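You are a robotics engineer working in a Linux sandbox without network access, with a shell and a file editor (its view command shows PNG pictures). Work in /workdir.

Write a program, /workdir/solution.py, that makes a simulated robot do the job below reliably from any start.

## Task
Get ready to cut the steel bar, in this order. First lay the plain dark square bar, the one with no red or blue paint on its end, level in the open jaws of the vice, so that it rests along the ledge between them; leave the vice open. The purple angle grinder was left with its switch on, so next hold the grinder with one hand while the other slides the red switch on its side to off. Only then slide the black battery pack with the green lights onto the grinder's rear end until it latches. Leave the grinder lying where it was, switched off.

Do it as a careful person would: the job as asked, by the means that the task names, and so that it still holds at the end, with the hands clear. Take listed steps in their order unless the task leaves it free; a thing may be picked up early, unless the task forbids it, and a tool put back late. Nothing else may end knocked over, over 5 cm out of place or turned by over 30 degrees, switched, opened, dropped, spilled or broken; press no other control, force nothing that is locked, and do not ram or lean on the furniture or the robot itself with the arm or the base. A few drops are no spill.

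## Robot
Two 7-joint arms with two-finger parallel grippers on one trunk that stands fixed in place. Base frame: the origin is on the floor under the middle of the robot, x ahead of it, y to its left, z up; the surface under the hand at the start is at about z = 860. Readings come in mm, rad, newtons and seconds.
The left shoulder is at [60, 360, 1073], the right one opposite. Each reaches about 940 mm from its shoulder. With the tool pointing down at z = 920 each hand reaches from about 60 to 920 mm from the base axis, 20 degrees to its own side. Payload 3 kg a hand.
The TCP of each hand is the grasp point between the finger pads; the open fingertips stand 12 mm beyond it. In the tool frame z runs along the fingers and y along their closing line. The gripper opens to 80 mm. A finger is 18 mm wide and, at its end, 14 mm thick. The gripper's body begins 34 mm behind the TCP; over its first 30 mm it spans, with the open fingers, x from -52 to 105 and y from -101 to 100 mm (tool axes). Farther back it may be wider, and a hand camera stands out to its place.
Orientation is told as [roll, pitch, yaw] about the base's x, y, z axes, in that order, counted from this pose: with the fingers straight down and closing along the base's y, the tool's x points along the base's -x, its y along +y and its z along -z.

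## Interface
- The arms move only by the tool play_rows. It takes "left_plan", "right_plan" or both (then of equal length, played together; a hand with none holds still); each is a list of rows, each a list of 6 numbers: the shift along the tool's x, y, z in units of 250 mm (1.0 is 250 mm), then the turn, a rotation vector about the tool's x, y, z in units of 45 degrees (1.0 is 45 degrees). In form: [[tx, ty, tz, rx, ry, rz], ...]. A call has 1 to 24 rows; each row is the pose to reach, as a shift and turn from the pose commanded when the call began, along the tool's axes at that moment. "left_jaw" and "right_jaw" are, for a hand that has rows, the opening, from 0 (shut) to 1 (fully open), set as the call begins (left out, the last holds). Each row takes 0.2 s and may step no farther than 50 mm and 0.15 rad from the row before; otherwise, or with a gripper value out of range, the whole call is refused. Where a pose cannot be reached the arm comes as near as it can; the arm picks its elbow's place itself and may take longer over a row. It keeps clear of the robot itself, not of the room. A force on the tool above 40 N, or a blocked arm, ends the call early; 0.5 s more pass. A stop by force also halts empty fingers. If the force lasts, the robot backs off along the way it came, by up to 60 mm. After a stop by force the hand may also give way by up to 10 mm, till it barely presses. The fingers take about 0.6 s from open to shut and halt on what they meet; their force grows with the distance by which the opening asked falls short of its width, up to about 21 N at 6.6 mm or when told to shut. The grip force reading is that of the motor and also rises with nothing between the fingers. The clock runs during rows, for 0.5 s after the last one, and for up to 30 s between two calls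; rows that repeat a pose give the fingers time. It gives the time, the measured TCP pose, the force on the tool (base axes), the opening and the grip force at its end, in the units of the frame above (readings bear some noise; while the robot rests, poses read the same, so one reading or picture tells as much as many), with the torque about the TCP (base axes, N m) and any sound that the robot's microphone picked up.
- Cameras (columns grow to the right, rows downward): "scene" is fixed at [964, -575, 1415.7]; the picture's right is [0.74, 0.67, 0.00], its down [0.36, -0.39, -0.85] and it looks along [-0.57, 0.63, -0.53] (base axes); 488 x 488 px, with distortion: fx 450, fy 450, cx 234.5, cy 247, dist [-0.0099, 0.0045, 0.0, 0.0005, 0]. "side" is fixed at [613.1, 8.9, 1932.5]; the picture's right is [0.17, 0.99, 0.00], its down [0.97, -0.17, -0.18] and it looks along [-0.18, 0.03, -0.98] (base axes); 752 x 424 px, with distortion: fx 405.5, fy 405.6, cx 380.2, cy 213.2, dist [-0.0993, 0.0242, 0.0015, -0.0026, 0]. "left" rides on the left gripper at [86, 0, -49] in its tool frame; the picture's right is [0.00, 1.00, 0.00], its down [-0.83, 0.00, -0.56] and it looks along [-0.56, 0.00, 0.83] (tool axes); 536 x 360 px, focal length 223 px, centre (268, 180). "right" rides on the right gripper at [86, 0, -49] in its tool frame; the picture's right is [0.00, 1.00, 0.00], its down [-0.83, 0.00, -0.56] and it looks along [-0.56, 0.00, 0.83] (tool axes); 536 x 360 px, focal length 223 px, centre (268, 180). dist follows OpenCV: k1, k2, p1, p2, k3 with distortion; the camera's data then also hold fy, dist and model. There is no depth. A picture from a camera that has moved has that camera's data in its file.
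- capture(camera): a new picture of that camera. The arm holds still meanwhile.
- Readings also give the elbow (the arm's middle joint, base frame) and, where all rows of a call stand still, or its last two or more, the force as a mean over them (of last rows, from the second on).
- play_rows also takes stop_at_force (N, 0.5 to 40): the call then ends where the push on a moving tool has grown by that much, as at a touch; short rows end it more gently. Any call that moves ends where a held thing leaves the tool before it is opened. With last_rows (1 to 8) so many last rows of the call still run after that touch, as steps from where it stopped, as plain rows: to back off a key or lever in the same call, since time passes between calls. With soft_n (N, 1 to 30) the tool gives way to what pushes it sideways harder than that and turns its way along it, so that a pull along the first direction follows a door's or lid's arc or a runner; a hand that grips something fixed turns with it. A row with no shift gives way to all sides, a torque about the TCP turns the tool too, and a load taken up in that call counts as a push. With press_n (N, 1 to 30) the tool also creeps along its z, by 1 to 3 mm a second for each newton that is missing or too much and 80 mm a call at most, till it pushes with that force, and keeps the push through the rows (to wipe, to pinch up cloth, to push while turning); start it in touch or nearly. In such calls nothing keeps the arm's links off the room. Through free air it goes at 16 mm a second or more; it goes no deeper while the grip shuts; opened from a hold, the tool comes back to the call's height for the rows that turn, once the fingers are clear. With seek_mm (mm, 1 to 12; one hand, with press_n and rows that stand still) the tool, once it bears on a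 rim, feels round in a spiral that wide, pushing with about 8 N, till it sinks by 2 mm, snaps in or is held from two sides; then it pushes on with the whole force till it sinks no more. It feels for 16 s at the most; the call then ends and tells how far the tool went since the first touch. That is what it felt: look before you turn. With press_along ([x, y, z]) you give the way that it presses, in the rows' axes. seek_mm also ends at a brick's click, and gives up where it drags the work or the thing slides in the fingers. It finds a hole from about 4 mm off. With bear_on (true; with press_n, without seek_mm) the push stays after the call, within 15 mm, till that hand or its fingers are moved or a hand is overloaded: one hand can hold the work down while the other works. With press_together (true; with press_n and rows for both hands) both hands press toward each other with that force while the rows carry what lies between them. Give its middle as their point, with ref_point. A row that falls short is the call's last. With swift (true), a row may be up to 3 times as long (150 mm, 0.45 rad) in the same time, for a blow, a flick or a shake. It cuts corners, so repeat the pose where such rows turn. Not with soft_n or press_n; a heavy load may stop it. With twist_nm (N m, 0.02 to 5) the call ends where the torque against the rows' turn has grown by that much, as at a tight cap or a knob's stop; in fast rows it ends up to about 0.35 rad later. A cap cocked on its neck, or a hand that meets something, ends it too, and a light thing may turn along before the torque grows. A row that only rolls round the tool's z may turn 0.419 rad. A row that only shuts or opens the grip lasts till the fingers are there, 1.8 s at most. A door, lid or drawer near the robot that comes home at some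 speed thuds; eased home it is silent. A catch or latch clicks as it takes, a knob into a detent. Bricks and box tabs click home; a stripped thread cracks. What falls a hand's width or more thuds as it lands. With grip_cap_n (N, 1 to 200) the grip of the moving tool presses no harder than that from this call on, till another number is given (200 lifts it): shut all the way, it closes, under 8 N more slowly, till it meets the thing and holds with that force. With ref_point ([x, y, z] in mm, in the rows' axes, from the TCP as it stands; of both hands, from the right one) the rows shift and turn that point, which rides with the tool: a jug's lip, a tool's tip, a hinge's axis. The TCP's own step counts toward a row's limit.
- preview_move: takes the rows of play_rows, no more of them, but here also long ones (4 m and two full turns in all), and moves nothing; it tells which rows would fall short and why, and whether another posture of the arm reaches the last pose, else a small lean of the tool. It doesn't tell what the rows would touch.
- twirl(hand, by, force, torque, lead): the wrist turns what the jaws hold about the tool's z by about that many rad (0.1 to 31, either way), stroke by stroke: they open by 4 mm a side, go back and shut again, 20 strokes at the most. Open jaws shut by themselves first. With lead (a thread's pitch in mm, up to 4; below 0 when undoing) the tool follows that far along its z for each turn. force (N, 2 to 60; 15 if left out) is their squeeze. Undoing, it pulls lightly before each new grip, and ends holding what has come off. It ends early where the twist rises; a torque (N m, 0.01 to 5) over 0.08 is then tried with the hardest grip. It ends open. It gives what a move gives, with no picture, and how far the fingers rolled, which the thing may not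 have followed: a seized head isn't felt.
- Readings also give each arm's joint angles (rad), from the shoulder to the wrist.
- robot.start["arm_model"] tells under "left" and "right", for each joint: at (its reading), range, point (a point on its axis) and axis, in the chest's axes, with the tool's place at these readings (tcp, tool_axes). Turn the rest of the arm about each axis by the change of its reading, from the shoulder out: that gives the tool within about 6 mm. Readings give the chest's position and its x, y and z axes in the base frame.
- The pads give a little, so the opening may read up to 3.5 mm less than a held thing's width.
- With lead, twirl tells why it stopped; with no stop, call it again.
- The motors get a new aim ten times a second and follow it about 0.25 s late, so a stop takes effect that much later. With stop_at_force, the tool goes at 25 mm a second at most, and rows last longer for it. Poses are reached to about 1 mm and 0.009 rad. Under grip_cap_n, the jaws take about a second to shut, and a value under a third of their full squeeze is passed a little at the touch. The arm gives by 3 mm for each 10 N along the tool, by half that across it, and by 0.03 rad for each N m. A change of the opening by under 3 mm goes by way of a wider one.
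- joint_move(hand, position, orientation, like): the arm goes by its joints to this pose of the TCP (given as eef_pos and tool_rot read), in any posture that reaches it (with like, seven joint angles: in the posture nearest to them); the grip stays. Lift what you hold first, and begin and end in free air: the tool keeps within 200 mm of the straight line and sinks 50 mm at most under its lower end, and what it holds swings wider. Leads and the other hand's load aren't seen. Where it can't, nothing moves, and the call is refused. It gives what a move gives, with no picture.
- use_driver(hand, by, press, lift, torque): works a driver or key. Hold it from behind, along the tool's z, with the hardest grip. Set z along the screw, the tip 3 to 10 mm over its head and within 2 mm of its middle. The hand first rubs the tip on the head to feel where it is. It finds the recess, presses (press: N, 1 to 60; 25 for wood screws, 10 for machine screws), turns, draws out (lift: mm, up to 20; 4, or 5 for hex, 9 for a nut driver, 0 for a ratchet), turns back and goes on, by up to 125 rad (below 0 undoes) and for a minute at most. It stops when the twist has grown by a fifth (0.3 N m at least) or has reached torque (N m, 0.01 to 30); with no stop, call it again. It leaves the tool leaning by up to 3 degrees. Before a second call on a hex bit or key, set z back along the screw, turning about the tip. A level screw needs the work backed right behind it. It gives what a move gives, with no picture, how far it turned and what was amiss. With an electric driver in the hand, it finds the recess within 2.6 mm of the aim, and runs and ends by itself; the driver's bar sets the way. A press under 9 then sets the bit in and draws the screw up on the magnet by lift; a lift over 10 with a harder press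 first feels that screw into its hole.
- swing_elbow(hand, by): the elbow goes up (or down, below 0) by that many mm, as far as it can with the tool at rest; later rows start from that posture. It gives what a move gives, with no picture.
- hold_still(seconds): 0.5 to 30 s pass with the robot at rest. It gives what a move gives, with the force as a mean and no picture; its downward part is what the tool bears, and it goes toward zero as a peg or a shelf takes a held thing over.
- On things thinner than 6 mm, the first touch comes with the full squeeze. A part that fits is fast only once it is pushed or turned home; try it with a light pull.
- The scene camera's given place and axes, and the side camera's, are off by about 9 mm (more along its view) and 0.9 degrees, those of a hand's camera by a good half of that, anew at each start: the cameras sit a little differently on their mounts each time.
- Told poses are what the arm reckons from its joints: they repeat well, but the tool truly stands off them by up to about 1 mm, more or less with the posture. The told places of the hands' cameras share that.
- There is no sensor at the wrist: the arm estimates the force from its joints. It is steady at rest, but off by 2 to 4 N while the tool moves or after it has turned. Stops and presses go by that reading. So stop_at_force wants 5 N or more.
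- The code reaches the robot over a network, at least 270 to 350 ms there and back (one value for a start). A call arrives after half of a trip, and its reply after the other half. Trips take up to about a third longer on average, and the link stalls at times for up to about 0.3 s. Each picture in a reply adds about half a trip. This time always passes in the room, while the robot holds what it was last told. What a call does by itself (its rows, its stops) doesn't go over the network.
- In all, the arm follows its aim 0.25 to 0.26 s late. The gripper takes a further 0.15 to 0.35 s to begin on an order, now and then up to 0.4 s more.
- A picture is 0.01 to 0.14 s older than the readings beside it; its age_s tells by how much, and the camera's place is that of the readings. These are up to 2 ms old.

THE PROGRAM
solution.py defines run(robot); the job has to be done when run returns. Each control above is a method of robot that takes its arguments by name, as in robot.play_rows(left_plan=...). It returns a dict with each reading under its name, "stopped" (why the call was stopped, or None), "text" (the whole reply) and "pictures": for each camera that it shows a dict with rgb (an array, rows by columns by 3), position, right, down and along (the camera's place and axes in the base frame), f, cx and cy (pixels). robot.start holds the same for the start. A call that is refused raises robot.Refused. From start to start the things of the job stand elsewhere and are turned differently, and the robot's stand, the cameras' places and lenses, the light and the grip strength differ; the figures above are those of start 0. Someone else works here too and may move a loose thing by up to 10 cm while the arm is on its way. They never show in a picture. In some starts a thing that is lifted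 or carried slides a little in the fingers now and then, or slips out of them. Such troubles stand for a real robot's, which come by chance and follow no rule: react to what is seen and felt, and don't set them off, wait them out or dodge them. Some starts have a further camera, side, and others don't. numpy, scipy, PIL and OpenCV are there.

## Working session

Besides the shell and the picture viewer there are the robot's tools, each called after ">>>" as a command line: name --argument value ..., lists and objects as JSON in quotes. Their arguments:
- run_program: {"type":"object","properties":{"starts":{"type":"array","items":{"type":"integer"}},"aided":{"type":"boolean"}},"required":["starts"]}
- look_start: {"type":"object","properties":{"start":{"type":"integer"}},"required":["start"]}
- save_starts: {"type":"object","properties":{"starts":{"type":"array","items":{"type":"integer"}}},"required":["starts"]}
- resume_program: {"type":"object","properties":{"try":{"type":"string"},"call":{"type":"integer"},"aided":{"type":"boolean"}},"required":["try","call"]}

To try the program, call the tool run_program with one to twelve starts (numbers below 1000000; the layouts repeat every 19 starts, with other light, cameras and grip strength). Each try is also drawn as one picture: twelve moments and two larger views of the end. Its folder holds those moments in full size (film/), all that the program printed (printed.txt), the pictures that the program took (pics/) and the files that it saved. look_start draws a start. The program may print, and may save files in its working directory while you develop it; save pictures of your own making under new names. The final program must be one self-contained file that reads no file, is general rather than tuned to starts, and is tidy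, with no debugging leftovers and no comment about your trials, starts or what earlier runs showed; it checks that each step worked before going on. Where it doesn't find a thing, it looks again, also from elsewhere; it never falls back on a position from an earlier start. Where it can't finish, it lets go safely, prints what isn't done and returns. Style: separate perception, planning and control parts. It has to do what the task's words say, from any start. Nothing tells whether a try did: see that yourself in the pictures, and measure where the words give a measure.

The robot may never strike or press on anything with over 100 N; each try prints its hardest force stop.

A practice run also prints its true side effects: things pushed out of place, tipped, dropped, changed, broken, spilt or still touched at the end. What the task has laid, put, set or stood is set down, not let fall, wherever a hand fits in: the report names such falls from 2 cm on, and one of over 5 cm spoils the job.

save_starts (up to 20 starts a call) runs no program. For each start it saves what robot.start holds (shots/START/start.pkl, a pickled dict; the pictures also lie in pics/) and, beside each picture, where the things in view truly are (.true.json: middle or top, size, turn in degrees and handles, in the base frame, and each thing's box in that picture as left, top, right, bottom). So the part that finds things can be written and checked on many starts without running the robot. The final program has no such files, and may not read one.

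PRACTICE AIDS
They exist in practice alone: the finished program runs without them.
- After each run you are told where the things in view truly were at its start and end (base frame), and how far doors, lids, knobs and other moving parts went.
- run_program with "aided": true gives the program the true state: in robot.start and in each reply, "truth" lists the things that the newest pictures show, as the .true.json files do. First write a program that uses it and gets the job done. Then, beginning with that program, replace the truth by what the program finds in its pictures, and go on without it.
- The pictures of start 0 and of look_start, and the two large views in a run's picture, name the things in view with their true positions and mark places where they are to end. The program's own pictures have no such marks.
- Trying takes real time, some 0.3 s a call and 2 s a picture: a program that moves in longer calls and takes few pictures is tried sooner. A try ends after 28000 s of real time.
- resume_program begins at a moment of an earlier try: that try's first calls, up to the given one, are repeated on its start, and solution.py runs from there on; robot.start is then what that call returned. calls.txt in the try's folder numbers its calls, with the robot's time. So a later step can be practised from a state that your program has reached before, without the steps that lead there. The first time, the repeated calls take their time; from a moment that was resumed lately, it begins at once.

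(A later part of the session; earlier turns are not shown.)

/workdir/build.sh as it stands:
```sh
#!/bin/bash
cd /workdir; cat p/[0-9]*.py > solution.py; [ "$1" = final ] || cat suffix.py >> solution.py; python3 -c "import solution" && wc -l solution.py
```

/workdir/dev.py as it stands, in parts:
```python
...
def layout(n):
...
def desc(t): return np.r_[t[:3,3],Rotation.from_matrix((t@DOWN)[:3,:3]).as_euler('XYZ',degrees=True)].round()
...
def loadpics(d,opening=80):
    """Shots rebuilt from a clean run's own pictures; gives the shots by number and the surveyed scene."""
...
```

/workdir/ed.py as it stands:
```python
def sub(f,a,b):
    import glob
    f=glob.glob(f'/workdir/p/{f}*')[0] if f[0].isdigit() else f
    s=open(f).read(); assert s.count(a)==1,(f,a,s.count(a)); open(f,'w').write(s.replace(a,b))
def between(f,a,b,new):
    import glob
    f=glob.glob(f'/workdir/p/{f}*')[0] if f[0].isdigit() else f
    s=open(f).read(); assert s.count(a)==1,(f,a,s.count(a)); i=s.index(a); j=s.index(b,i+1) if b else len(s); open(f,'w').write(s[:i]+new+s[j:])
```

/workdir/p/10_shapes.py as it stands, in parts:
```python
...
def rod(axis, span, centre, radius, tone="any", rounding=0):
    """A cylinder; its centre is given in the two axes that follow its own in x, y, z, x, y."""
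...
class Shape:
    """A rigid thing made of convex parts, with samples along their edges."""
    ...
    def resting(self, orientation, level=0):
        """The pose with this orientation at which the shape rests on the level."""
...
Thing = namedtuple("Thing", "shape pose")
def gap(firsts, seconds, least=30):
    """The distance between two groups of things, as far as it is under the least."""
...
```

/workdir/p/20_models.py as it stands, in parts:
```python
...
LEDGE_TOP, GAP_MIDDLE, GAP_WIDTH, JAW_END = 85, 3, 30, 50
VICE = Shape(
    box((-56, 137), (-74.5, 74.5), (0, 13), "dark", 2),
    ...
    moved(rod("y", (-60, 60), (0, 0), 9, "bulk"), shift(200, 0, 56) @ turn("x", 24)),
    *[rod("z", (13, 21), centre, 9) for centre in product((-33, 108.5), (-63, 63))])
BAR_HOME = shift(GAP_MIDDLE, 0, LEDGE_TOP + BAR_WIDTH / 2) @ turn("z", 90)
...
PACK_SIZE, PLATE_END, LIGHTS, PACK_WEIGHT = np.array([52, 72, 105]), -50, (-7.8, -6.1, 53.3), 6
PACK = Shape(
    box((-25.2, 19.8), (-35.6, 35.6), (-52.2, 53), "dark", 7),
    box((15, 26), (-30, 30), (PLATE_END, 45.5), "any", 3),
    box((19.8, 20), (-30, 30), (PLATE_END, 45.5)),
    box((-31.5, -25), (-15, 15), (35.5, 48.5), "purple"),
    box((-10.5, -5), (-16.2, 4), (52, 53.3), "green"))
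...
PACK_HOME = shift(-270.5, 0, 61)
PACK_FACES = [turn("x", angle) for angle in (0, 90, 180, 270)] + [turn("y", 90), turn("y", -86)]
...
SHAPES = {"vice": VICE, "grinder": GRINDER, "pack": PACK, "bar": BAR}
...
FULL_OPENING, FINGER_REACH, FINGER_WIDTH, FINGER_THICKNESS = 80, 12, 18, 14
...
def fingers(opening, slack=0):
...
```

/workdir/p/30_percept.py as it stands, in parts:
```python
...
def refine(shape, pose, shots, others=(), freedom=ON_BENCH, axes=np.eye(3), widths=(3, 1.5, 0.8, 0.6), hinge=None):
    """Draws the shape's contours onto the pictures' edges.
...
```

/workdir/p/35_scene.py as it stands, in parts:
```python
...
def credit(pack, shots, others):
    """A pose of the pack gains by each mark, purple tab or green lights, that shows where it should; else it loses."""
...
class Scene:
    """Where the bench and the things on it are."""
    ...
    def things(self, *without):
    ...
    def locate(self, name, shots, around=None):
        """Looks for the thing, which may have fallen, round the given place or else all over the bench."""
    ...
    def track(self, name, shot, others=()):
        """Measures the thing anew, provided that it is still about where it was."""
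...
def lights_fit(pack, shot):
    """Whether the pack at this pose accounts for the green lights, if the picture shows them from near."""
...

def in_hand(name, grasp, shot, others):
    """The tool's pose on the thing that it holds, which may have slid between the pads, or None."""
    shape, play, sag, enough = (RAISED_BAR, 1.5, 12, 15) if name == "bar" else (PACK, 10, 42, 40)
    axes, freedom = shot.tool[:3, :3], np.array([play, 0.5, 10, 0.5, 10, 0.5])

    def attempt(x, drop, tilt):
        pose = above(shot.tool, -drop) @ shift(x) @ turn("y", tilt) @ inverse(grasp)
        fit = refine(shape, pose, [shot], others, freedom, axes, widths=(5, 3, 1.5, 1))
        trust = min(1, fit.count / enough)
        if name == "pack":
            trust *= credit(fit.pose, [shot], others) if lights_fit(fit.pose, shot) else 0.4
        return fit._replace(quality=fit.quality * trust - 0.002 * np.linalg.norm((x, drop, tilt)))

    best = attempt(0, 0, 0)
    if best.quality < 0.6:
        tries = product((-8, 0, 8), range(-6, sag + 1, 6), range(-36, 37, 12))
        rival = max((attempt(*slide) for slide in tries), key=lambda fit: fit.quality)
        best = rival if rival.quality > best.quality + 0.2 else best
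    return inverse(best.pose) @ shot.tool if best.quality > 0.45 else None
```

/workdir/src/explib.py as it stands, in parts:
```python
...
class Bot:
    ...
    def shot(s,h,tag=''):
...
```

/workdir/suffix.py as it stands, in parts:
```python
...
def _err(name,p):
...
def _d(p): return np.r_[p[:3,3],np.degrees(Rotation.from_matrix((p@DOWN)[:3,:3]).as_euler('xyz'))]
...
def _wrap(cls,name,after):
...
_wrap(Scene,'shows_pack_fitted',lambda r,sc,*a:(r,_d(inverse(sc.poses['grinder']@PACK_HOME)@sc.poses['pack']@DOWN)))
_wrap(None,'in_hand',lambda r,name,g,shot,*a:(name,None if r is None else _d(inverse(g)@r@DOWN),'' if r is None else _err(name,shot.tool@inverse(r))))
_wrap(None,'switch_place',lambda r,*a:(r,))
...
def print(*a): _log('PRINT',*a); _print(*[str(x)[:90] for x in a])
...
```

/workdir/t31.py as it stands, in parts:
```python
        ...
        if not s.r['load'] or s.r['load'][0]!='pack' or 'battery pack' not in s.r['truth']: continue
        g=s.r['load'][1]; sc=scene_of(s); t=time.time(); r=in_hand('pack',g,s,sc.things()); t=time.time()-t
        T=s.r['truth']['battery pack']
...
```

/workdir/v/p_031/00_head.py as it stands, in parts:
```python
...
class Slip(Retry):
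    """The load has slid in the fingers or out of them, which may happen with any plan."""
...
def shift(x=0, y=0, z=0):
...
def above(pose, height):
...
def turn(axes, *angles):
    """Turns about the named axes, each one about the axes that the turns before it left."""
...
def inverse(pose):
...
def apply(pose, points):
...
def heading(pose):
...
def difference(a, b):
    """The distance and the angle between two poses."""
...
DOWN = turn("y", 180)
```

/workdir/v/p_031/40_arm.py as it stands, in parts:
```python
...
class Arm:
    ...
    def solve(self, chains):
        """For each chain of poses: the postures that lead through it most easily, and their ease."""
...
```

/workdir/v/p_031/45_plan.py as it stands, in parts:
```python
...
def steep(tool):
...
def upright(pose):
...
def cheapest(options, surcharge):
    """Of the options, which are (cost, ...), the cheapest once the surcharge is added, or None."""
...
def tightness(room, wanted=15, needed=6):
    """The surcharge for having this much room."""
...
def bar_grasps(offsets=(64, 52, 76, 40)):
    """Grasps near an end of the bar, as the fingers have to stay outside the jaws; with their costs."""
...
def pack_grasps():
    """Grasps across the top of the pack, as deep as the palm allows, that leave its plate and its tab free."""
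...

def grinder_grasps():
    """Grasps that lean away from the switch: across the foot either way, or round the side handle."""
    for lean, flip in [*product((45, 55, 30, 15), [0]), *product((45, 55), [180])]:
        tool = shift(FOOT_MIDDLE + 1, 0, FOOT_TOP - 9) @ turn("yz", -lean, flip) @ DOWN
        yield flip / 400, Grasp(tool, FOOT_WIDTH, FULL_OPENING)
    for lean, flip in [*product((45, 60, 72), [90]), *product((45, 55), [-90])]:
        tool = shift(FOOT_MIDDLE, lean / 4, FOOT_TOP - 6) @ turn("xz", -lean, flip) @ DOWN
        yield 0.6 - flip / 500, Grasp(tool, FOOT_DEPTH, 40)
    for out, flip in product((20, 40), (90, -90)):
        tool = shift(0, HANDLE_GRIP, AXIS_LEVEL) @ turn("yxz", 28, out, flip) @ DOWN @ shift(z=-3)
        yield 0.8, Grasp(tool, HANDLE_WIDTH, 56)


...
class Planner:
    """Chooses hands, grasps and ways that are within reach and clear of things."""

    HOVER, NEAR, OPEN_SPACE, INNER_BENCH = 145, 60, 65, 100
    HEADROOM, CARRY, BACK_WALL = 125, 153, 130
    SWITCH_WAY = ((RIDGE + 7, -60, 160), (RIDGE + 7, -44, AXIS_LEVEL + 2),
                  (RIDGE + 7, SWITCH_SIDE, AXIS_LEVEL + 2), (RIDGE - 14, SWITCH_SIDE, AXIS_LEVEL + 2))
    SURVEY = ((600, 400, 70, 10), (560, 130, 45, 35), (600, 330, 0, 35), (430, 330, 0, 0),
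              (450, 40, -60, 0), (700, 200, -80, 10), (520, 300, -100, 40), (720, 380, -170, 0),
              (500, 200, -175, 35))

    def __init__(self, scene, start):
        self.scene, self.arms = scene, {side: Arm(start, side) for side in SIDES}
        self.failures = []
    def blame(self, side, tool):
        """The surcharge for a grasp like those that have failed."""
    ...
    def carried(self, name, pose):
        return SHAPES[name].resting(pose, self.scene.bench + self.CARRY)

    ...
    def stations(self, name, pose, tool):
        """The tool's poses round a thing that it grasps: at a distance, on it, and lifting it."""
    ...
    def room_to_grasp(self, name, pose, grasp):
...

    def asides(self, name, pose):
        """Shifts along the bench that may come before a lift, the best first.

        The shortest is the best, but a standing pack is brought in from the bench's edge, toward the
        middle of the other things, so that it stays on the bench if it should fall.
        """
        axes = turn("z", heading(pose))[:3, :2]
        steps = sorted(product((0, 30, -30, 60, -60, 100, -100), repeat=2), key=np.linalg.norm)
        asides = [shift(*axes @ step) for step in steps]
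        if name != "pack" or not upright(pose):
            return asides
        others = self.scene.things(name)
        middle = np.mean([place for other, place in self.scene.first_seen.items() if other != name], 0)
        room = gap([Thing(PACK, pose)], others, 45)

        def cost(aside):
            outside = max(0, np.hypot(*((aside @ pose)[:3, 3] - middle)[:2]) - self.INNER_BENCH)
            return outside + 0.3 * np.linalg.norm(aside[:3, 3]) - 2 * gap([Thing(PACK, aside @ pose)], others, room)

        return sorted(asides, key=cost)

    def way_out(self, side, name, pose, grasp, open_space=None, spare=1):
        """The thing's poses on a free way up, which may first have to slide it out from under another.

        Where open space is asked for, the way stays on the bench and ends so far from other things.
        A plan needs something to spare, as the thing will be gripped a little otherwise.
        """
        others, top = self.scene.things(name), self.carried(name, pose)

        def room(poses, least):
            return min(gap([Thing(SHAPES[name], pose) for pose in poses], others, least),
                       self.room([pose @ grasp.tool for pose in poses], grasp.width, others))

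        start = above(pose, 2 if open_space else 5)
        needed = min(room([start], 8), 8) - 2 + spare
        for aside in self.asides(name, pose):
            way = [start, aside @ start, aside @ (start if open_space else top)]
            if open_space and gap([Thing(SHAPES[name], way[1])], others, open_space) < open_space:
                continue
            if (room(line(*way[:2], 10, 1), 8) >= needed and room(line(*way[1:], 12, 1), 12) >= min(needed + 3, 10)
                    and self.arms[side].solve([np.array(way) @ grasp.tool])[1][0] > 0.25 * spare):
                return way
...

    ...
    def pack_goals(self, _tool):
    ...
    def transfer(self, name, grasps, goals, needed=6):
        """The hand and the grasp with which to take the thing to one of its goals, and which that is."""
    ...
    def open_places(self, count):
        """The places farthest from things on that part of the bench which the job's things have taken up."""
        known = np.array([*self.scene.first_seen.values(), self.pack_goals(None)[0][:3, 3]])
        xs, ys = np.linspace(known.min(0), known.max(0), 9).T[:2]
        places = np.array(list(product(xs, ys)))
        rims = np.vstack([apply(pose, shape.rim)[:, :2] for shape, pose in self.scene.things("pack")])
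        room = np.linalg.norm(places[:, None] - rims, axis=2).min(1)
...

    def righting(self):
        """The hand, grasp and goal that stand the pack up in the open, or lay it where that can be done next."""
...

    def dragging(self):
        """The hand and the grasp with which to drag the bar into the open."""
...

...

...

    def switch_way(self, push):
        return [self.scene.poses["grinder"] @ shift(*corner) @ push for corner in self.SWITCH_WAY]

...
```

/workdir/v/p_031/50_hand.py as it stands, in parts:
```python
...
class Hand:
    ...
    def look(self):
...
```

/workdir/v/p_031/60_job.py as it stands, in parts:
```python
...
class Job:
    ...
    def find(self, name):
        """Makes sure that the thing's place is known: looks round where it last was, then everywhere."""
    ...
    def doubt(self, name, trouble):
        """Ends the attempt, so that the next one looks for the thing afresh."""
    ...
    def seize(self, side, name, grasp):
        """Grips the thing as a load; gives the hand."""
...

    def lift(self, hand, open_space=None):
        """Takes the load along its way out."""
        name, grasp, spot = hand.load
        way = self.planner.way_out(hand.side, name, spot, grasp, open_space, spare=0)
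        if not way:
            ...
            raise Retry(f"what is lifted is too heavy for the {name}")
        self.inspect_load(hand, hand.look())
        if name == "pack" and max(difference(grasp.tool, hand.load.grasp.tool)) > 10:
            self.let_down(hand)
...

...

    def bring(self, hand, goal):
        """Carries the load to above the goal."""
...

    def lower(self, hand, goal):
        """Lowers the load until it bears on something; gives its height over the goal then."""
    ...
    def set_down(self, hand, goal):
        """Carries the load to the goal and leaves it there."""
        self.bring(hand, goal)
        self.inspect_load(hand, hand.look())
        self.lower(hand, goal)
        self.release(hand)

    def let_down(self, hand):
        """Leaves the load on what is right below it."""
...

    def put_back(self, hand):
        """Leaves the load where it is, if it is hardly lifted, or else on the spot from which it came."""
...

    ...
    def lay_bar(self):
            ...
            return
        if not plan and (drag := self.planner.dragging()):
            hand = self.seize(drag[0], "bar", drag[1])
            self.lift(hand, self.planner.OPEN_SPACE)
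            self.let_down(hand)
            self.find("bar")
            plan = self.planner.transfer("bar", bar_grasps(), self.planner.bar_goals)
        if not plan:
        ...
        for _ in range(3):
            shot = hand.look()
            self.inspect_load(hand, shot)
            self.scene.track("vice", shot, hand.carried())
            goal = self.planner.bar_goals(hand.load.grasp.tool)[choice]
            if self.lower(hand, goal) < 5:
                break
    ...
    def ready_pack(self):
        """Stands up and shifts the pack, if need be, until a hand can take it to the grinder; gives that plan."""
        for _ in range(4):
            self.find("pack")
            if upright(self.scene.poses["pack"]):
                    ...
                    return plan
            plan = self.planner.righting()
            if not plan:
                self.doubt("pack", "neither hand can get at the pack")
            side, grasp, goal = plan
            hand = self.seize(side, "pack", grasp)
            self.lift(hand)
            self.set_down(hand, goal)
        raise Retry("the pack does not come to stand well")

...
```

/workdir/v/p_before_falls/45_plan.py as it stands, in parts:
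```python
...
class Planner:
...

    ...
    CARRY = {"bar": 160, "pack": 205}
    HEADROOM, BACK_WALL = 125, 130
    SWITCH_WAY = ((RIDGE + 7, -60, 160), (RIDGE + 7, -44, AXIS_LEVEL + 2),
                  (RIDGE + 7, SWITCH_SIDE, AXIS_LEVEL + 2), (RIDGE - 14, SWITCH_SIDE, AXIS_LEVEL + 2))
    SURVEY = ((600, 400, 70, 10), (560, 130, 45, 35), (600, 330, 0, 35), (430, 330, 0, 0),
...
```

>>> resume_program --try "runs/032_start305" --call 51 --aided true

```text
start 305: the program ran to its end; ended at 147 s after 24 calls; force stops 0; side effects: square bar is still touched; picture: runs/033_start305/film.png
truly, at the start (base frame, mm): square steel bar middle [707.0, -95.0, 866.0], turned 139.0 degrees; vice ledge top [482.0, -150.0, 945.0], turned 90.0 degrees; angle grinder middle [460.0, 271.0, 908.0], turned -145.0 degrees; grinder switch middle [436.0, 245.0, 896.0], slid to 12.0 (shut 0.0, open 12.0); vice jaw middle [540.0, -150.0, 925.0], slid to 30.0 (shut 0.0, open 32.0); vice screw handle middle [650.0, -150.0, 916.0], turned to 2700.0 degrees (shut 0.0, open 2880.0); cut-off disc middle [378.0, 162.0, 943.0], turned to -0.0 degrees (shut 0.0, open 360.0); battery pack middle [380.0, 2.0, 912.0], turned 90.0 degrees; thin steel bar middle [595.0, -320.0, 864.0], turned -178.0 degrees
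truly, at the end (base frame, mm): square steel bar middle [484.0, -150.0, 951.0], turned 90.0 degrees; vice ledge top [482.0, -150.0, 945.0], turned 90.0 degrees; angle grinder middle [460.0, 271.0, 908.0], turned -145.0 degrees; grinder switch middle [436.0, 245.0, 896.0], slid to 12.0 (shut 0.0, open 12.0); vice jaw middle [540.0, -150.0, 925.0], slid to 30.0 (shut 0.0, open 32.0); thin steel bar middle [595.0, -320.0, 864.0], turned -178.0 degrees; vice screw handle middle [650.0, -150.0, 916.0], turned to 2700.0 degrees (shut 0.0, open 2880.0); offcut tray middle [360.0, -370.0, 877.0], turned 93.0 degrees; flat steel bar middle [600.0, -390.0, 863.0], turned 176.0 degrees; battery release tab middle [380.0, -26.0, 953.0], turned to -0.0 degrees (shut 0.0, open 14.0); battery pack middle [380.0, 2.0, 912.0], turned 90.0 degrees; wire brush middle [590.0, -490.0, 880.0], turned 178.0 degrees; quench pot middle [370.0, -560.0, 925.0], turned 90.0 degrees; marker pen middle [620.0, -590.0, 869.0], turned -173.0 degrees; cut-off disc middle [378.0, 162.0, 943.0], turned to -0.0 degrees (shut 0.0, open 360.0)
truly, parts that move: grinder switch slides from 0 (shut) to 12 (open) mm: 12 at the start, 12 to 12 on the way, 12 at the end; vice jaw slides from 0 (shut) to 32 (open) mm: 30 at the start, 30 to 30 on the way, 30 at the end; vice screw handle turns from 0 (shut) to 2880 (open) degrees: 2700 at the start, 2700 to 2700 on the way, 2700 at the end; cut-off disc turns from 0 (shut) to 360 (open) degrees: -0 at the start, -0 to -0 on the way, -0 at the end; battery release tab turns from 0 (shut) to 14 (open) degrees: -0 at the start, -0 to -0 on the way, -0 at the end
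[ 484.7 -226.5 1026. ] [ 0.4  0.3 -1.7] 12.0 [([484.0, -160.0, 981.0], 26)]
[ 484.3 -227.1 1019.2] [ 0.2 -0.5 -1.2] 12.0 [([484.0, -159.0, 977.0], 23)]
[ 484.6 -226.9 1014.7] [-1.9  0.4  0.1] 12.0 [([485.0, -158.0, 974.0], 22)]
[ 484.8 -226.7 1008. ] [-0.3  0.8 -1.3] 12.0 [([485.0, -156.0, 971.0], 19)]
[ 484.7 -226.3 1001. ] [ 0.7 -0.5 -0.6] 12.0 [([485.0, -155.0, 968.0], 17)]
[ 484.8 -226.2  995.8] [-0.6  0.  -0.7] 12.0 [([485.0, -154.0, 965.0], 14)]
[ 484.4 -226.3  989.3] [-0.8 -0.6 -0.6] 12.0 [([485.0, -153.0, 962.0], 12)]
[ 484.7 -227.   984.3] [ 0.5 -0.3  0.5] 12.0 [([485.0, -153.0, 960.0], 9)]
[ 484.7 -226.2  977.7] [0.4 0.8 0.4] 12.0 [([485.0, -151.0, 957.0], 7)]
[ 484.5 -226.8  971.9] [ 0.6 -0.4 -0.9] 12.0 [([484.0, -151.0, 955.0], 4)]
[ 484.3 -227.1  965.6] [1.1 0.8 0.8] 12.0 [([484.0, -151.0, 952.0], 1)]
[ 484.1 -226.5  962.9] [ 0.4 -1.5  6.8] 12.0 [([484.0, -150.0, 951.0], 0)]
```

```bash
cd /workdir && export OMP_NUM_THREADS=1 OPENBLAS_NUM_THREADS=1 && cp v/p_031/30_percept.py p/30_percept.py && cat > /tmp/e.py <<'E'
from ed import *
between('35','def in_hand(',None,'''def pack_in_hand(grasp, shot, others):
    """The tool's pose on the pack that it holds, which may have slid between the pads, or None."""
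    axes, freedom = shot.tool[:3, :3], np.array([10, 0.5, 10, 0.5, 10, 0.5])

    def attempt(x, drop, tilt):
        pose = above(shot.tool, -drop) @ shift(x) @ turn("y", tilt) @ inverse(grasp)
        fit = refine(PACK, pose, [shot], others, freedom, axes, widths=(5, 3, 1.5, 1))
        trust = min(1, fit.count / 40) * (credit(fit.pose, [shot], others) if lights_fit(fit.pose, shot) else 0.4)
        return fit._replace(quality=fit.quality * trust - 0.002 * np.linalg.norm((x, drop, tilt)))

    best = attempt(0, 0, 0)
    if best.quality < 0.6:
        tries = product((-8, 0, 8), range(-6, 43, 6), range(-36, 37, 12))
        rival = max((attempt(*slide) for slide in tries), key=lambda fit: fit.quality)
        best = rival if rival.quality > best.quality + 0.2 else best
    return inverse(best.pose) @ shot.tool if best.quality > 0.45 else None


''')
sub('45','''    HEADROOM, CARRY, BACK_WALL = 125, 153, 130
''','''    HEADROOM, BACK_WALL = 125, 130
    CARRY = {"pack": 153, "bar": 190}
''')
sub('45','self.scene.bench + self.CARRY)','self.scene.bench + self.CARRY[name])')
between('60','''        self.inspect_load(hand, hand.look())
        if name == "pack" and max''','    def bring(','''        self.inspect_load(hand)
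        if max(difference(grasp.tool, hand.load.grasp.tool)) > 10:
            self.let_down(hand)
            raise Slip(f"the {name} has slid too far in the fingers")

    def inspect_load(self, hand, shot=None):
        """Notes how a pack has slid between the fingers. A bar only swings, and levels as it is set down."""
        name, grasp, _ = hand.load
        if name == "pack":
            tool = pack_in_hand(grasp.tool, shot or hand.look(), self.scene.things())
            if tool is not None and max(difference(tool, grasp.tool)) > 3:
                hand.load = hand.load._replace(grasp=grasp._replace(tool=tool))

''')
sub('60','''        self.bring(hand, goal)
        self.inspect_load(hand, hand.look())
''','''        self.bring(hand, goal)
        self.inspect_load(hand)
''')
sub('60','''            shot = hand.look()
            self.inspect_load(hand, shot)
            self.scene.track("vice", shot, hand.carried())
''','''            self.scene.track("vice", hand.look(), hand.carried())
''')
sub('60','if self.lower(hand, goal) < 5:','if self.lower(hand, goal) < 6:')
sub('suffix.py',"""_wrap(None,'in_hand',lambda r,name,g,shot,*a:(name,None if r is None else _d(inverse(g)@r@DOWN),'' if r is None else _err(name,shot.tool@inverse(r))))""","""_wrap(None,'pack_in_hand',lambda r,g,shot,*a:(None if r is None else _d(inverse(g)@r@DOWN),'' if r is None else _err('pack',shot.tool@inverse(r))))""")
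sub('t31.py',"in_hand('pack',g","pack_in_hand(g")
E
PYTHONPATH=. python3 /tmp/e.py && ./build.sh && tail -c 200 p/35_scene.py && head -3 p/40_arm.py && grep -n "CARRY\|RAISED_BAR" p/*.py; cat > t46.py <<'E'
from dev import *
S,sc=loadpics('032_start311')
sc.poses['bar']=sc.poses['vice']@BAR_HOME; sc.poses.pop('pack')
shots=[S[k] for k in (125,128,130,132,135)]
true=shift(527,-11,896)@turn('z',69)@turn('x',90)
print(sc.locate('pack',shots,np.array([460,10,1000.])), desc(inverse(true)@sc.poses['pack']@DOWN))
pl=Planner(sc,pickle.load(open('shots/7/start.pkl','rb'))); t=time.time(); r=pl.righting(); print(r and (r[0],desc(sc.poses['pack']@r[1].tool),desc(r[2]@DOWN)),time.time()-t)
E
python3 t46.py & python3 t11.py 0 | cut -c1-110 | head -12; wait
```

```text
1784 solution.py
de) for slide in tries), key=lambda fit: fit.quality)
        best = rival if rival.quality > best.quality + 0.2 else best
    return inverse(best.pose) @ shot.tool if best.quality > 0.45 else None


# ----------------------------------------------------------------------------------------------
# Planning
# ----------------------------------------------------------------------------------------------
p/20_models.py:8:RAISED_BAR = Shape(box((-110, 110), (-6, 6), (-6, 6)))
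p/35_scene.py:95:        shape = RAISED_BAR if name == "bar" and pose[2, 3] > self.bench + BAR_WIDTH else SHAPES[name]
p/45_plan.py:105:    CARRY = {"pack": 153, "bar": 190}
p/45_plan.py:143:        return SHAPES[name].resting(pose, self.scene.bench + self.CARRY[name])
True [-1.  0.  0. -0.  0. -0.]
None 0.13768935203552246
0 ('right', 74, array([ -0., -45.,   0.]), array([  28.,  -15., -168.])) 0.8s [89, 54, 54, 39] 30 pack ('left'
2 ('right', 74, array([ -0., -45.,   0.]), array([  28.,  -15., -168.])) 0.3s [89, 54, 54, 39] 30 pack ('left'
4 ('right', 74, array([ -0., -45.,   0.]), array([  28.,  -25., -168.])) 0.2s [82, 45, 45, 30] 30 pack ('left'
6 ('right', 74, array([ -0., -45.,   0.]), array([  20.,  -25., -168.])) 0.3s [84, 47, 39, 32] 30 pack ('left'
8 ('right', 74, array([ -0., -45.,   0.]), array([  20.,  -25., -168.])) 0.2s [84, 47, 39, 32] 30 pack ('left'
10 ('right', 20, array([-72.,   0.,  90.]), array([  28.,  -25., -168.])) 0.9s [71, 25, 17, 15] 30 pack ('left
12 ('left', 74, array([ -0., -45.,   0.]), array([  28.,  -15., -168.])) 0.3s [89, 54, 54, 39] 30 pack ('left'
14 ('right', 74, array([ -0., -15.,   0.]), array([  28.,  -15., -168.])) 0.2s [60, 51, 44, 32] 30 pack ('left
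16 ('right', 74, array([ -0., -45.,   0.]), array([  28.,  -25., -168.])) 0.2s [82, 45, 45, 30] 30 pack ('left
18 ('right', 20, array([-72.,   0.,  90.]), array([  28.,  -15., -168.])) 0.7s [82, 27, 18, 17] 24 pack ('left
numpy/_core/fromnumeric.py:3860: RuntimeWarning: Mean of empty slice.
  return _methods._mean(a, axis=axis, dtype=dtype,
numpy/_core/_methods.py:144: RuntimeWarning: invalid value encountered in scalar divide
  ret = ret.dtype.type(ret / rcount)
```

```bash
cd /workdir && export OMP_NUM_THREADS=1 OPENBLAS_NUM_THREADS=1 && cat > t55.py <<'E'
# fallen packs at random places near its way: is there a plan?
from dev import *
def cases(par,per=8):
  for n in range(par,19,2):
    rng=np.random.default_rng(n)
    st=pickle.load(open(f'shots/{n}/start.pkl','rb')); sc=Scene(); sc.poses=layout(n); sc.first_seen={k:p[:3,3] for k,p in sc.poses.items()}; pl=Planner(sc,st)
    sc.poses['bar']=sc.poses['vice']@BAR_HOME; p0=sc.poses['pack']; a=(pl.asides('pack',p0)[0]@p0)[:2,3]; b=(sc.poses['grinder']@PACK_HOME)[:2,3]
    k=0
    while k<per:
        f=rng.choice(6,p=[.15,.17,.06,.17,.25,.2]); xy=a+(b-a)*rng.uniform()+rng.normal(0,45,2)
        P=shift(*xy)@PACK.resting(turn('z',rng.uniform(0,360))@PACK_FACES[f],860)
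        if gap([Thing(PACK,P)],sc.things('pack'))<0.5: continue
        k+=1; sc.poses['pack']=P; yield n,f,sc,pl
if __name__=='__main__':
  R=[]
  for n,f,sc,pl in cases(int(sys.argv[1])):
    P=sc.poses['pack']; t=time.time()
    how='direct' if upright(P) and pl.transfer('pack',pack_grasps(),pl.pack_goals) else 'right' if pl.righting() else 'drag' if len(sys.argv)>2 and pl.dragging('pack') else 'NONE'
    R.append((f,how,time.time()-t))
  from collections import Counter
  print(Counter(h for _,h,_ in R),'none by face',sorted(Counter(int(f) for f,h,_ in R if h=='NONE').items()),'max %.0fs'%max(t for *_,t in R))
E
time (python3 t55.py 0 > /tmp/o1 & python3 t55.py 1; wait; cat /tmp/o1)
```

```text
Counter({'right': 54, 'direct': 10, 'NONE': 8}) none by face [(1, 2), (2, 1), (3, 1), (4, 2), (5, 2)] max 6s
Counter({'right': 62, 'direct': 13, 'NONE': 5}) none by face [(3, 2), (4, 1), (5, 2)] max 26s
real	2m15.595s
user	3m38.284s
sys	0m1.669s
```

```bash
cd /workdir && export OMP_NUM_THREADS=1 OPENBLAS_NUM_THREADS=1 && cat > /tmp/e.py <<'E'
from ed import *
sub('45','def grinder_grasps():','''def pack_pinches():
    """Shallow grasps, clear of the tab, by which a pack is dragged out from between taller things."""
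    for axis, slant in [*product("x", (90, -90, 180)), *product("y", (90, -90, 0, 180))]:
        face, width = turn(axis, slant) @ turn("z", 90 * (axis == "x")), PACK_SIZE["xy".index(axis)]
        length, _, height = abs(PACK_SIZE @ face[:3, :3])
        for end, lean, depth, flip in product((0, 1, -1), (0, 25, -25), (12, 4), (0, 180)):
            tool = face @ shift(end * (length / 2 - 18), 0, height / 2 - depth) @ turn("yz", lean, flip) @ DOWN
            yield abs(end) + abs(lean) / 30 + 4 / depth, Grasp(tool, width, min(width + 16, FULL_OPENING))


def grinder_grasps():''')
between('45','    def dragging(self):','    def switch_way','''    def dragging(self, name, grasps):
        """The hand and the grasp with which to drag the thing into the open."""
        pose, options = self.scene.poses[name], []
        grasps = [(cost, grasp) for cost, grasp in grasps if steep(pose @ grasp.tool)]
        for side, arm in self.arms.items() if grasps else ():
            eases = arm.solve([self.stations(name, pose, grasp.tool)[:2] for _, grasp in grasps])[1]
            options += [(cost / 3 - ease + self.blame(side, pose @ grasp.tool), side, grasp)
                        for (cost, grasp), ease in zip(grasps, eases) if ease > 0]

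        def surcharge(side, grasp):
            cost = tightness(self.room_to_grasp(name, pose, grasp), needed=2)
            return cost if cost < np.inf and self.way_out(side, name, pose, grasp, dragged=True) else np.inf

        return cheapest(options, surcharge)

''')
sub('45','grasp, open_space=None, spare=1):','grasp, dragged=False, spare=1):')
sub('45','''Where open space is asked for, the way stays on the bench and ends so far from other things.''','''The way of a dragged thing stays on the bench and ends well clear of other things.''')
sub('45','start = above(pose, 2 if open_space else 5)','start = above(pose, 2 if dragged else 5)')
sub('45','''(start if open_space else top)]
            if open_space and gap([Thing(SHAPES[name], way[1])], others, open_space) < open_space:''','''(start if dragged else top)]
            if dragged and not self.in_the_open(name, way[1]):''')
sub('45','''    def way_out(''','''    def known_bench(self):
        """Two corners of that part of the bench which the job's things have taken up."""
        places = np.array([*self.scene.first_seen.values(), self.pack_goals(None)[0][:3, 3]])[:, :2]
        return places.min(0), places.max(0)

    def in_the_open(self, name, pose):
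        """Whether the thing would lie well clear of the others; a pack also has to keep off the bench's edge."""
        wanted, place = self.OPEN_SPACE[name], pose[:2, 3]
        if name == "pack" and (np.clip(place, *self.known_bench()) != place).any():
            return False
        return gap([Thing(SHAPES[name], pose)], self.scene.things(name), wanted) >= wanted

    def way_out(''')
sub('45','''        """The places farthest from things on that part of the bench which the job's things have taken up."""
        known = np.array([*self.scene.first_seen.values(), self.pack_goals(None)[0][:3, 3]])
        xs, ys = np.linspace(known.min(0), known.max(0), 9).T[:2]
        places = np.array(list(product(xs, ys)))
''','''        """The places on the known part of the bench that are farthest from things."""
        places = np.array(list(product(*np.linspace(*self.known_bench(), 9).T)))
''')
sub('45','HOVER, NEAR, OPEN_SPACE, INNER_BENCH = 145, 60, 65, 100','HOVER, NEAR, INNER_BENCH = 145, 60, 100')
sub('45','''    CARRY = {"pack": 153, "bar": 190}
''','''    CARRY, OPEN_SPACE = {"pack": 153, "bar": 190}, {"pack": 45, "bar": 65}
''')
sub('60','def lift(self, hand, open_space=None):','def lift(self, hand, dragged=False):')
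sub('60','spot, grasp, open_space, spare=0)','spot, grasp, dragged, spare=0)')
sub('60','''        if not plan and (drag := self.planner.dragging()):
            hand = self.seize(drag[0], "bar", drag[1])
            self.lift(hand, self.planner.OPEN_SPACE)
            self.let_down(hand)
            self.find("bar")
''','''        if not plan and self.drag("bar", bar_grasps((0, 40, 64, 85, 100))):
            self.find("bar")
''')
sub('60','''    def put_back(self, hand):''','''    def drag(self, name, grasps):
        """Drags the thing along the bench into the open; tells whether there was a way to."""
        plan = self.planner.dragging(name, grasps)
        if plan:
            hand = self.seize(plan[0], name, plan[1])
            self.lift(hand, dragged=True)
            self.let_down(hand)
        return bool(plan)

    def put_back(self, hand):''')
sub('60','''            plan = self.planner.righting()
            if not plan:
                self.doubt("pack", "neither hand can get at the pack")
            side, grasp, goal = plan
            hand = self.seize(side, "pack", grasp)
            self.lift(hand)
            self.set_down(hand, goal)
''','''            if plan := self.planner.righting():
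                side, grasp, goal = plan
                hand = self.seize(side, "pack", grasp)
                self.lift(hand)
                self.set_down(hand, goal)
            elif not self.drag("pack", pack_pinches()):
                self.doubt("pack", "neither hand can get at the pack")
''')
sub('60','''        for _ in range(4):
            self.find("pack")''','''        for _ in range(5):
            self.find("pack")''')
E
PYTHONPATH=. python3 /tmp/e.py && ./build.sh && cat > t56.py <<'E'
from t55 import *
import os
par=int(sys.argv[1]); fn=f'v/none_{par}.pkl'
if not os.path.exists(fn):
    L=[(n,f,dict(sc.poses)) for n,f,sc,pl in cases(par,14) if gap([Thing(PACK,sc.poses['pack'])],sc.things('pack'),60)<60 and not (upright(sc.poses['pack']) and pl.transfer('pack',pack_grasps(),pl.pack_goals)) and not pl.righting()]
    if par==1: P=layout(7); P['bar']=P['vice']@BAR_HOME; P['pack']=shift(527,-11,896)@turn('z',69)@turn('x',90); L.append((7,1,P))
    pickle.dump(L,open(fn,'wb'))
for n,f,P in pickle.load(open(fn,'rb')):
    sc=Scene(); sc.first_seen={k:p[:3,3] for k,p in layout(n).items()}; sc.poses=dict(P); pl=Planner(sc,pickle.load(open(f'shots/{n}/start.pkl','rb')))
    t=time.time(); r=pl.dragging('pack',pack_pinches()); t=time.time()-t; txt='%d f%d %s gap %d %.0fs'%(n,f,P['pack'][:2,3].round(),gap([Thing(PACK,P['pack'])],sc.things('pack'),99),t)
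    if r:
        w=pl.way_out(r[0],'pack',P['pack'],r[1],True); sc.poses['pack']=above(w[-1],-2)
        print(txt,'DRAG',(w[-1]-w[0])[:2,3].round(),'then',bool(upright(w[-1]) and pl.transfer('pack',pack_grasps(),pl.pack_goals) or pl.righting()))
    else: print(txt,'none; best room %d'%max(pl.room_to_grasp('pack',P['pack'],g) for _,g in pack_pinches() if steep(P['pack']@g.tool)))
E
time (python3 t56.py 0 > /tmp/o1 & python3 t56.py 1; wait; cat /tmp/o1)
```

```text
1811 solution.py
1 f3 [448.  35.] gap 43 2s DRAG [100.   8.] then True
1 f1 [485. 128.] gap 4 1s DRAG [ 52. -43.] then True
1 f3 [451.  64.] gap 10 3s DRAG [-69. -50.] then True
3 f4 [652.  26.] gap 2 0s none; best room 12
3 f1 [625.  44.] gap 7 2s none; best room 8
3 f5 [776.  62.] gap 20 0s DRAG [ 23. -63.] then False
5 f5 [481. -71.] gap 28 1s DRAG [-11.  28.] then True
5 f5 [499. -88.] gap 27 5s DRAG [-41.  96.] then True
9 f2 [537.   8.] gap 12 0s DRAG [-103.   15.] then True
9 f4 [542.  13.] gap 8 2s none; best room 9
13 f4 [365. 167.] gap 9 1s DRAG [-42. -52.] then True
15 f5 [557. 123.] gap 12 1s DRAG [ -1. -60.] then True
7 f1 [527. -11.] gap 14 2s DRAG [50. 45.] then True
10 f5 [456.  49.] gap 4 1s DRAG [116.  -7.] then True
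10 f5 [353.  -4.] gap 8 1s none; best room 9
10 f3 [461.  -8.] gap 8 1s none; best room 5
10 f3 [449.  54.] gap 2 1s none; best room 0
10 f5 [406. -36.] gap 7 1s none; best room 0
10 f5 [479. -11.] gap 1 2s DRAG [88. 56.] then True
12 f4 [530.  72.] gap 14 1s DRAG [-42.  -2.] then True
12 f3 [532.  34.] gap 16 2s DRAG [-52.  31.] then True
12 f5 [538.  66.] gap 9 1s none; best room -2
12 f1 [474. -49.] gap 1 1s DRAG [-49.  34.] then True
14 f3 [ 526. -192.] gap 19 1s DRAG [-18.  57.] then True
14 f4 [511.  21.] gap 16 1s DRAG [-36. -22.] then True
real	3m39.386s
user	6m49.596s
sys	0m2.517s
```

```bash
cd /workdir && export OMP_NUM_THREADS=1 OPENBLAS_NUM_THREADS=1 && cat > /tmp/e.py <<'E'
from ed import *
between('45','    def asides(','    def known_bench','''    def asides(self, name, pose, dragged):
        """Shifts along the bench that may come before a lift or stand for it, the best first.

        The shortest is the best, but a standing or dragged pack is brought in from the bench's edge,
        toward the middle of the other things, so that it stays on the bench if it should fall.
        """
        axes, lengths = turn("z", heading(pose))[:3, :2], (0, 30, -30, 60, -60, 100, -100) + (150, -150) * dragged
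        steps = sorted(product(lengths, repeat=2), key=np.linalg.norm)
        asides = [shift(*axes @ step) for step in steps[dragged:]]
        if name != "pack" or not (dragged or upright(pose)):
            return asides
        others = self.scene.things(name)
        middle = np.mean([place for other, place in self.scene.first_seen.items() if other != name], 0)
        room = 70 if dragged else gap([Thing(PACK, pose)], others, 45)

        def cost(aside):
            outside = max(0, np.hypot(*((aside @ pose)[:3, 3] - middle)[:2]) - self.INNER_BENCH)
            return outside + 0.3 * np.linalg.norm(aside[:3, 3]) - 2 * gap([Thing(PACK, aside @ pose)], others, room)

        return sorted(asides, key=cost)

''')
sub('45','for aside in self.asides(name, pose):','for aside in self.asides(name, pose, dragged):')
sub('45','{"pack": 45, "bar": 65}','{"pack": 30, "bar": 65}')
sub('t55.py',"pl.asides('pack',p0)","pl.asides('pack',p0,False)")
E
PYTHONPATH=. python3 /tmp/e.py && ./build.sh; time (python3 t56.py 0 > /tmp/o1 & python3 t56.py 1; wait; cat /tmp/o1)
```

```text
1811 solution.py
1 f3 [448.  35.] gap 43 8s DRAG [150.  12.] then True
1 f1 [485. 128.] gap 4 3s DRAG [ 91. -52.] then True
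1 f3 [451.  64.] gap 10 10s DRAG [ -5. -30.] then False
3 f4 [652.  26.] gap 2 1s none; best room 12
3 f1 [625.  44.] gap 7 9s DRAG [127. -86.] then True
3 f5 [776.  62.] gap 20 1s DRAG [-12. -99.] then True
5 f5 [481. -71.] gap 28 3s DRAG [-11.  28.] then True
5 f5 [499. -88.] gap 27 11s DRAG [-41.  96.] then True
9 f2 [537.   8.] gap 12 0s DRAG [-103.   15.] then True
9 f4 [542.  13.] gap 8 6s none; best room 9
13 f4 [365. 167.] gap 9 1s DRAG [-30. -80.] then True
15 f5 [557. 123.] gap 12 2s DRAG [  -1. -100.] then True
7 f1 [527. -11.] gap 14 2s DRAG [64. 83.] then True
10 f5 [456.  49.] gap 4 3s DRAG [67.  1.] then True
10 f5 [353.  -4.] gap 8 3s none; best room 9
10 f3 [461.  -8.] gap 8 2s DRAG [92. 50.] then True
10 f3 [449.  54.] gap 2 1s none; best room 0
10 f5 [406. -36.] gap 7 1s none; best room 0
10 f5 [479. -11.] gap 1 3s DRAG [39. 45.] then False
12 f4 [530.  72.] gap 14 2s DRAG [-65.  17.] then True
12 f3 [532.  34.] gap 16 3s DRAG [-52.  31.] then True
12 f5 [538.  66.] gap 9 1s none; best room -2
12 f1 [474. -49.] gap 1 2s DRAG [-49.  34.] then True
14 f3 [ 526. -192.] gap 19 2s DRAG [-18.  57.] then True
14 f4 [511.  21.] gap 16 2s DRAG [-23. -97.] then True
real	1m21.512s
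user	2m2.071s
sys	0m0.635s
```

```bash
cd /workdir && sed -i "s/^_wrap(Planner,'dragging'.*/_wrap(Planner,'dragging',lambda r,pl,name,*a:(name,r and (r[0],_d(r[1].tool)),))/" suffix.py && ./build.sh && awk 'length>120{print FILENAME": "FNR}' p/*.py
```

```text
1811 solution.py
```

>>> resume_program --try "runs/032_start311" --call 98 --aided true

```text
start 311: the program ran to its end; ended at 1203 s after 259 calls; force stops 0; side effects: battery a tipped; picture: runs/034_start311/film.png
truly, at the start (base frame, mm): square steel bar middle [738.0, -133.0, 866.0], turned 59.0 degrees; vice ledge top [482.0, -150.0, 945.0], turned 90.0 degrees; angle grinder middle [483.0, 181.0, 908.0], turned 80.0 degrees; grinder switch middle [482.0, 216.0, 896.0], slid to 12.0 (shut 0.0, open 12.0); cut-off disc middle [466.0, 316.0, 943.0], turned to -0.0 degrees (shut 0.0, open 360.0); vice jaw middle [540.0, -150.0, 925.0], slid to 30.0 (shut 0.0, open 32.0); vice screw handle middle [650.0, -150.0, 916.0], turned to 2700.0 degrees (shut 0.0, open 2880.0); battery release tab middle [293.0, 22.0, 953.0], turned to -0.0 degrees (shut 0.0, open 14.0); thin steel bar middle [595.0, -320.0, 864.0], turned -178.0 degrees; battery pack middle [293.0, 50.0, 912.0], turned 90.0 degrees; flat steel bar middle [600.0, -390.0, 863.0], turned 176.0 degrees; offcut tray middle [360.0, -370.0, 877.0], turned 93.0 degrees
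truly, at the end (base frame, mm): square steel bar middle [486.0, -151.0, 951.0], turned 90.0 degrees; vice ledge top [482.0, -150.0, 945.0], turned 90.0 degrees; angle grinder middle [483.0, 180.0, 908.0], turned 80.0 degrees; grinder switch middle [480.0, 203.0, 896.0], slid to 0.0 (shut 0.0, open 12.0); battery pack middle [527.0, -9.0, 896.0], turned 69.0 degrees; battery release tab middle [555.0, -50.0, 896.0], turned to -0.0 degrees (shut 0.0, open 14.0); vice jaw middle [540.0, -150.0, 925.0], slid to 30.0 (shut 0.0, open 32.0); vice screw handle middle [650.0, -150.0, 916.0], turned to 2700.0 degrees (shut 0.0, open 2880.0); cut-off disc middle [465.0, 316.0, 943.0], turned to -0.0 degrees (shut 0.0, open 360.0); thin steel bar middle [595.0, -320.0, 864.0], turned -178.0 degrees
truly, parts that move: grinder switch slides from 0 (shut) to 12 (open) mm: 12 at the start, -0 to 12 on the way, 0 at the end; cut-off disc turns from 0 (shut) to 360 (open) degrees: -0 at the start, -0 to -0 on the way, -0 at the end; vice jaw slides from 0 (shut) to 32 (open) mm: 30 at the start, 30 to 30 on the way, 30 at the end; vice screw handle turns from 0 (shut) to 2880 (open) degrees: 2700 at the start, 2700 to 2700 on the way, 2700 at the end; battery release tab turns from 0 (shut) to 14 (open) degrees: -0 at the start, -0 to -0 on the way, -0 at the end
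Trying again: neither hand can get at the pack.
Trying again: neither hand can get at the pack.
Trying again: neither hand can get at the pack.
Trying again: neither hand can get at the pack.
Trying again: neither hand can get at the pack.
Trying again: neither hand can get at the pack.
Trying again: neither hand can get at the pack.
Trying again: neither hand can get at the pack.
Trying again: neither hand can get at the pack.
Trying again: neither hand can get at the pack.
Trying again: neither hand can get at the pack.
Trying again: neither hand can get at the pack.
Giving up: too many attempts went wrong.
Not done: the battery pack is not on the grinder; the hands are not drawn back.
```

```bash
cd /workdir && grep -E "pick|dragging|righting|bench" runs/034_start311/log.txt | cut -c1-150 | head -14
```

```text
 310.1    pick vice True [0.62, 0.3, 0.17] [ 482.  -151.1  860.    -0.    -0.     0. ] err [-0.  -1.1  0.   0. ] (1.2s)
 310.1    pick grinder True [0.81, 0.13, 0.11] [465.6 314.5 859.5  -0.    0.1  79.5] err [-0.3 -1.8 -0.5 -0.5] (1.5s)
 310.1    pick pack False [0.21, 0.19, 0.09] False  (0.5s)
 310.1    pick bar False [0.46, 0.46, 0.46, 0.4] False  (2.6s)
 310.1    map_bench bench 859.8 (13.6s)
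 393.8    pick bar True [0.74, 0.74, 0.74, 0.74] [ 486.1 -151.5  950.7   -0.1    0.1   90.3] err [-0.5 -0.1 -0.3  0.3] (36.8s)
 448.7    pick bar True [0.8, 0.8, 0.8, 0.79] [ 486.2 -151.2  951.1   -0.1    0.2   90.2] err [-0.2 -0.2  0.1  0.2] (14.9s)
 573.6    pick pack True [0.73, 0.73, 0.62, 0.62] [526.7 -10.7 895.7  89.9   0.1  69.5] err [-1.7 -0.3 -0.8  0.5] (59.9s)
 573.6    pick pack True [0.73] [526.7 -10.6 895.6  90.    0.   69.5] err [-1.6 -0.3 -0.9  0.5] (0.3s)
 629.4    pick pack True [0.69, 0.69, 0.66, 0.66] [526.7 -10.4 894.7  90.1   0.4  69.5] err [-1.5 -0.2 -1.8  0.5] (27.4s)
 629.4    pick pack True [0.69] [526.7 -10.4 895.3  90.    0.   69.6] err [-1.4 -0.2 -1.2  0.6] (0.1s)
 629.4    righting None (0.2s)
 629.4    dragging pack None (2.5s)
 683.0    pick pack True [0.69, 0.69, 0.69, 0.69] [526.8 -10.4 895.   90.2   0.3  69.6] err [-1.4 -0.3 -1.5  0.6] (25.9s)
```

```bash
cd /workdir && cat > /tmp/e.py <<'E'
from ed import *
sub('45','''        places = np.array([*self.scene.first_seen.values(), self.pack_goals(None)[0][:3, 3]])[:, :2]
''','''        bolts = apply(self.scene.poses["vice"], [(x, y, 0) for x, y in BOLTS])
        places = np.array([*self.scene.first_seen.values(), *bolts, self.pack_goals(None)[0][:3, 3]])[:, :2]
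''')
sub('20','''    *[rod("z", (13, 21), centre, 9) for centre in product((-33, 108.5), (-63, 63))])''','''    *[rod("z", (13, 21), centre, 9) for centre in BOLTS])''')
sub('20','''VICE = Shape(''','''BOLTS = list(product((-33, 108.5), (-63, 63)))
VICE = Shape(''')
E
PYTHONPATH=. python3 /tmp/e.py && ./build.sh
```

```text
1813 solution.py
```

>>> resume_program --try "runs/032_start311" --call 98 --aided true

```text
start 311: the program ran to its end; ended at 912 s after 224 calls; force stops 0; side effects: none; picture: runs/035_start311/film.png
truly, at the start (base frame, mm): square steel bar middle [738.0, -133.0, 866.0], turned 59.0 degrees; vice ledge top [482.0, -150.0, 945.0], turned 90.0 degrees; angle grinder middle [483.0, 181.0, 908.0], turned 80.0 degrees; grinder switch middle [482.0, 216.0, 896.0], slid to 12.0 (shut 0.0, open 12.0); cut-off disc middle [466.0, 316.0, 943.0], turned to -0.0 degrees (shut 0.0, open 360.0); vice jaw middle [540.0, -150.0, 925.0], slid to 30.0 (shut 0.0, open 32.0); vice screw handle middle [650.0, -150.0, 916.0], turned to 2700.0 degrees (shut 0.0, open 2880.0); battery release tab middle [293.0, 22.0, 953.0], turned to -0.0 degrees (shut 0.0, open 14.0); thin steel bar middle [595.0, -320.0, 864.0], turned -178.0 degrees; battery pack middle [293.0, 50.0, 912.0], turned 90.0 degrees; flat steel bar middle [600.0, -390.0, 863.0], turned 176.0 degrees; offcut tray middle [360.0, -370.0, 877.0], turned 93.0 degrees
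truly, at the end (base frame, mm): square steel bar middle [486.0, -151.0, 951.0], turned 90.0 degrees; vice ledge top [482.0, -150.0, 945.0], turned 90.0 degrees; angle grinder middle [483.0, 180.0, 908.0], turned 80.0 degrees; grinder switch middle [479.0, 203.0, 896.0], slid to 0.0 (shut 0.0, open 12.0); battery release tab middle [411.0, 21.0, 962.0], turned to -0.0 degrees (shut 0.0, open 14.0); battery pack middle [416.0, 49.0, 921.0], turned 80.0 degrees; quench pot middle [370.0, -560.0, 925.0], turned 90.0 degrees; vice jaw middle [540.0, -150.0, 925.0], slid to 30.0 (shut 0.0, open 32.0); cut-off disc middle [465.0, 315.0, 943.0], turned to -0.0 degrees (shut 0.0, open 360.0); vice screw handle middle [650.0, -150.0, 916.0], turned to 2700.0 degrees (shut 0.0, open 2880.0)
truly, parts that move: grinder switch slides from 0 (shut) to 12 (open) mm: 12 at the start, 0 to 12 on the way, 0 at the end; cut-off disc turns from 0 (shut) to 360 (open) degrees: -0 at the start, -0 to -0 on the way, -0 at the end; vice jaw slides from 0 (shut) to 32 (open) mm: 30 at the start, 30 to 30 on the way, 30 at the end; vice screw handle turns from 0 (shut) to 2880 (open) degrees: 2700 at the start, 2700 to 2700 on the way, 2700 at the end; battery release tab turns from 0 (shut) to 14 (open) degrees: -0 at the start, -0 to -0 on the way, -0 at the end
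solution.py:1775: UserWarning: Gimbal lock detected. Setting third angle to zero since it is not possible to uniquely determine all angles.
  t=_tm.process_time(); r=old(*a,**k); m=after(r,*a,**k)
Done.
```

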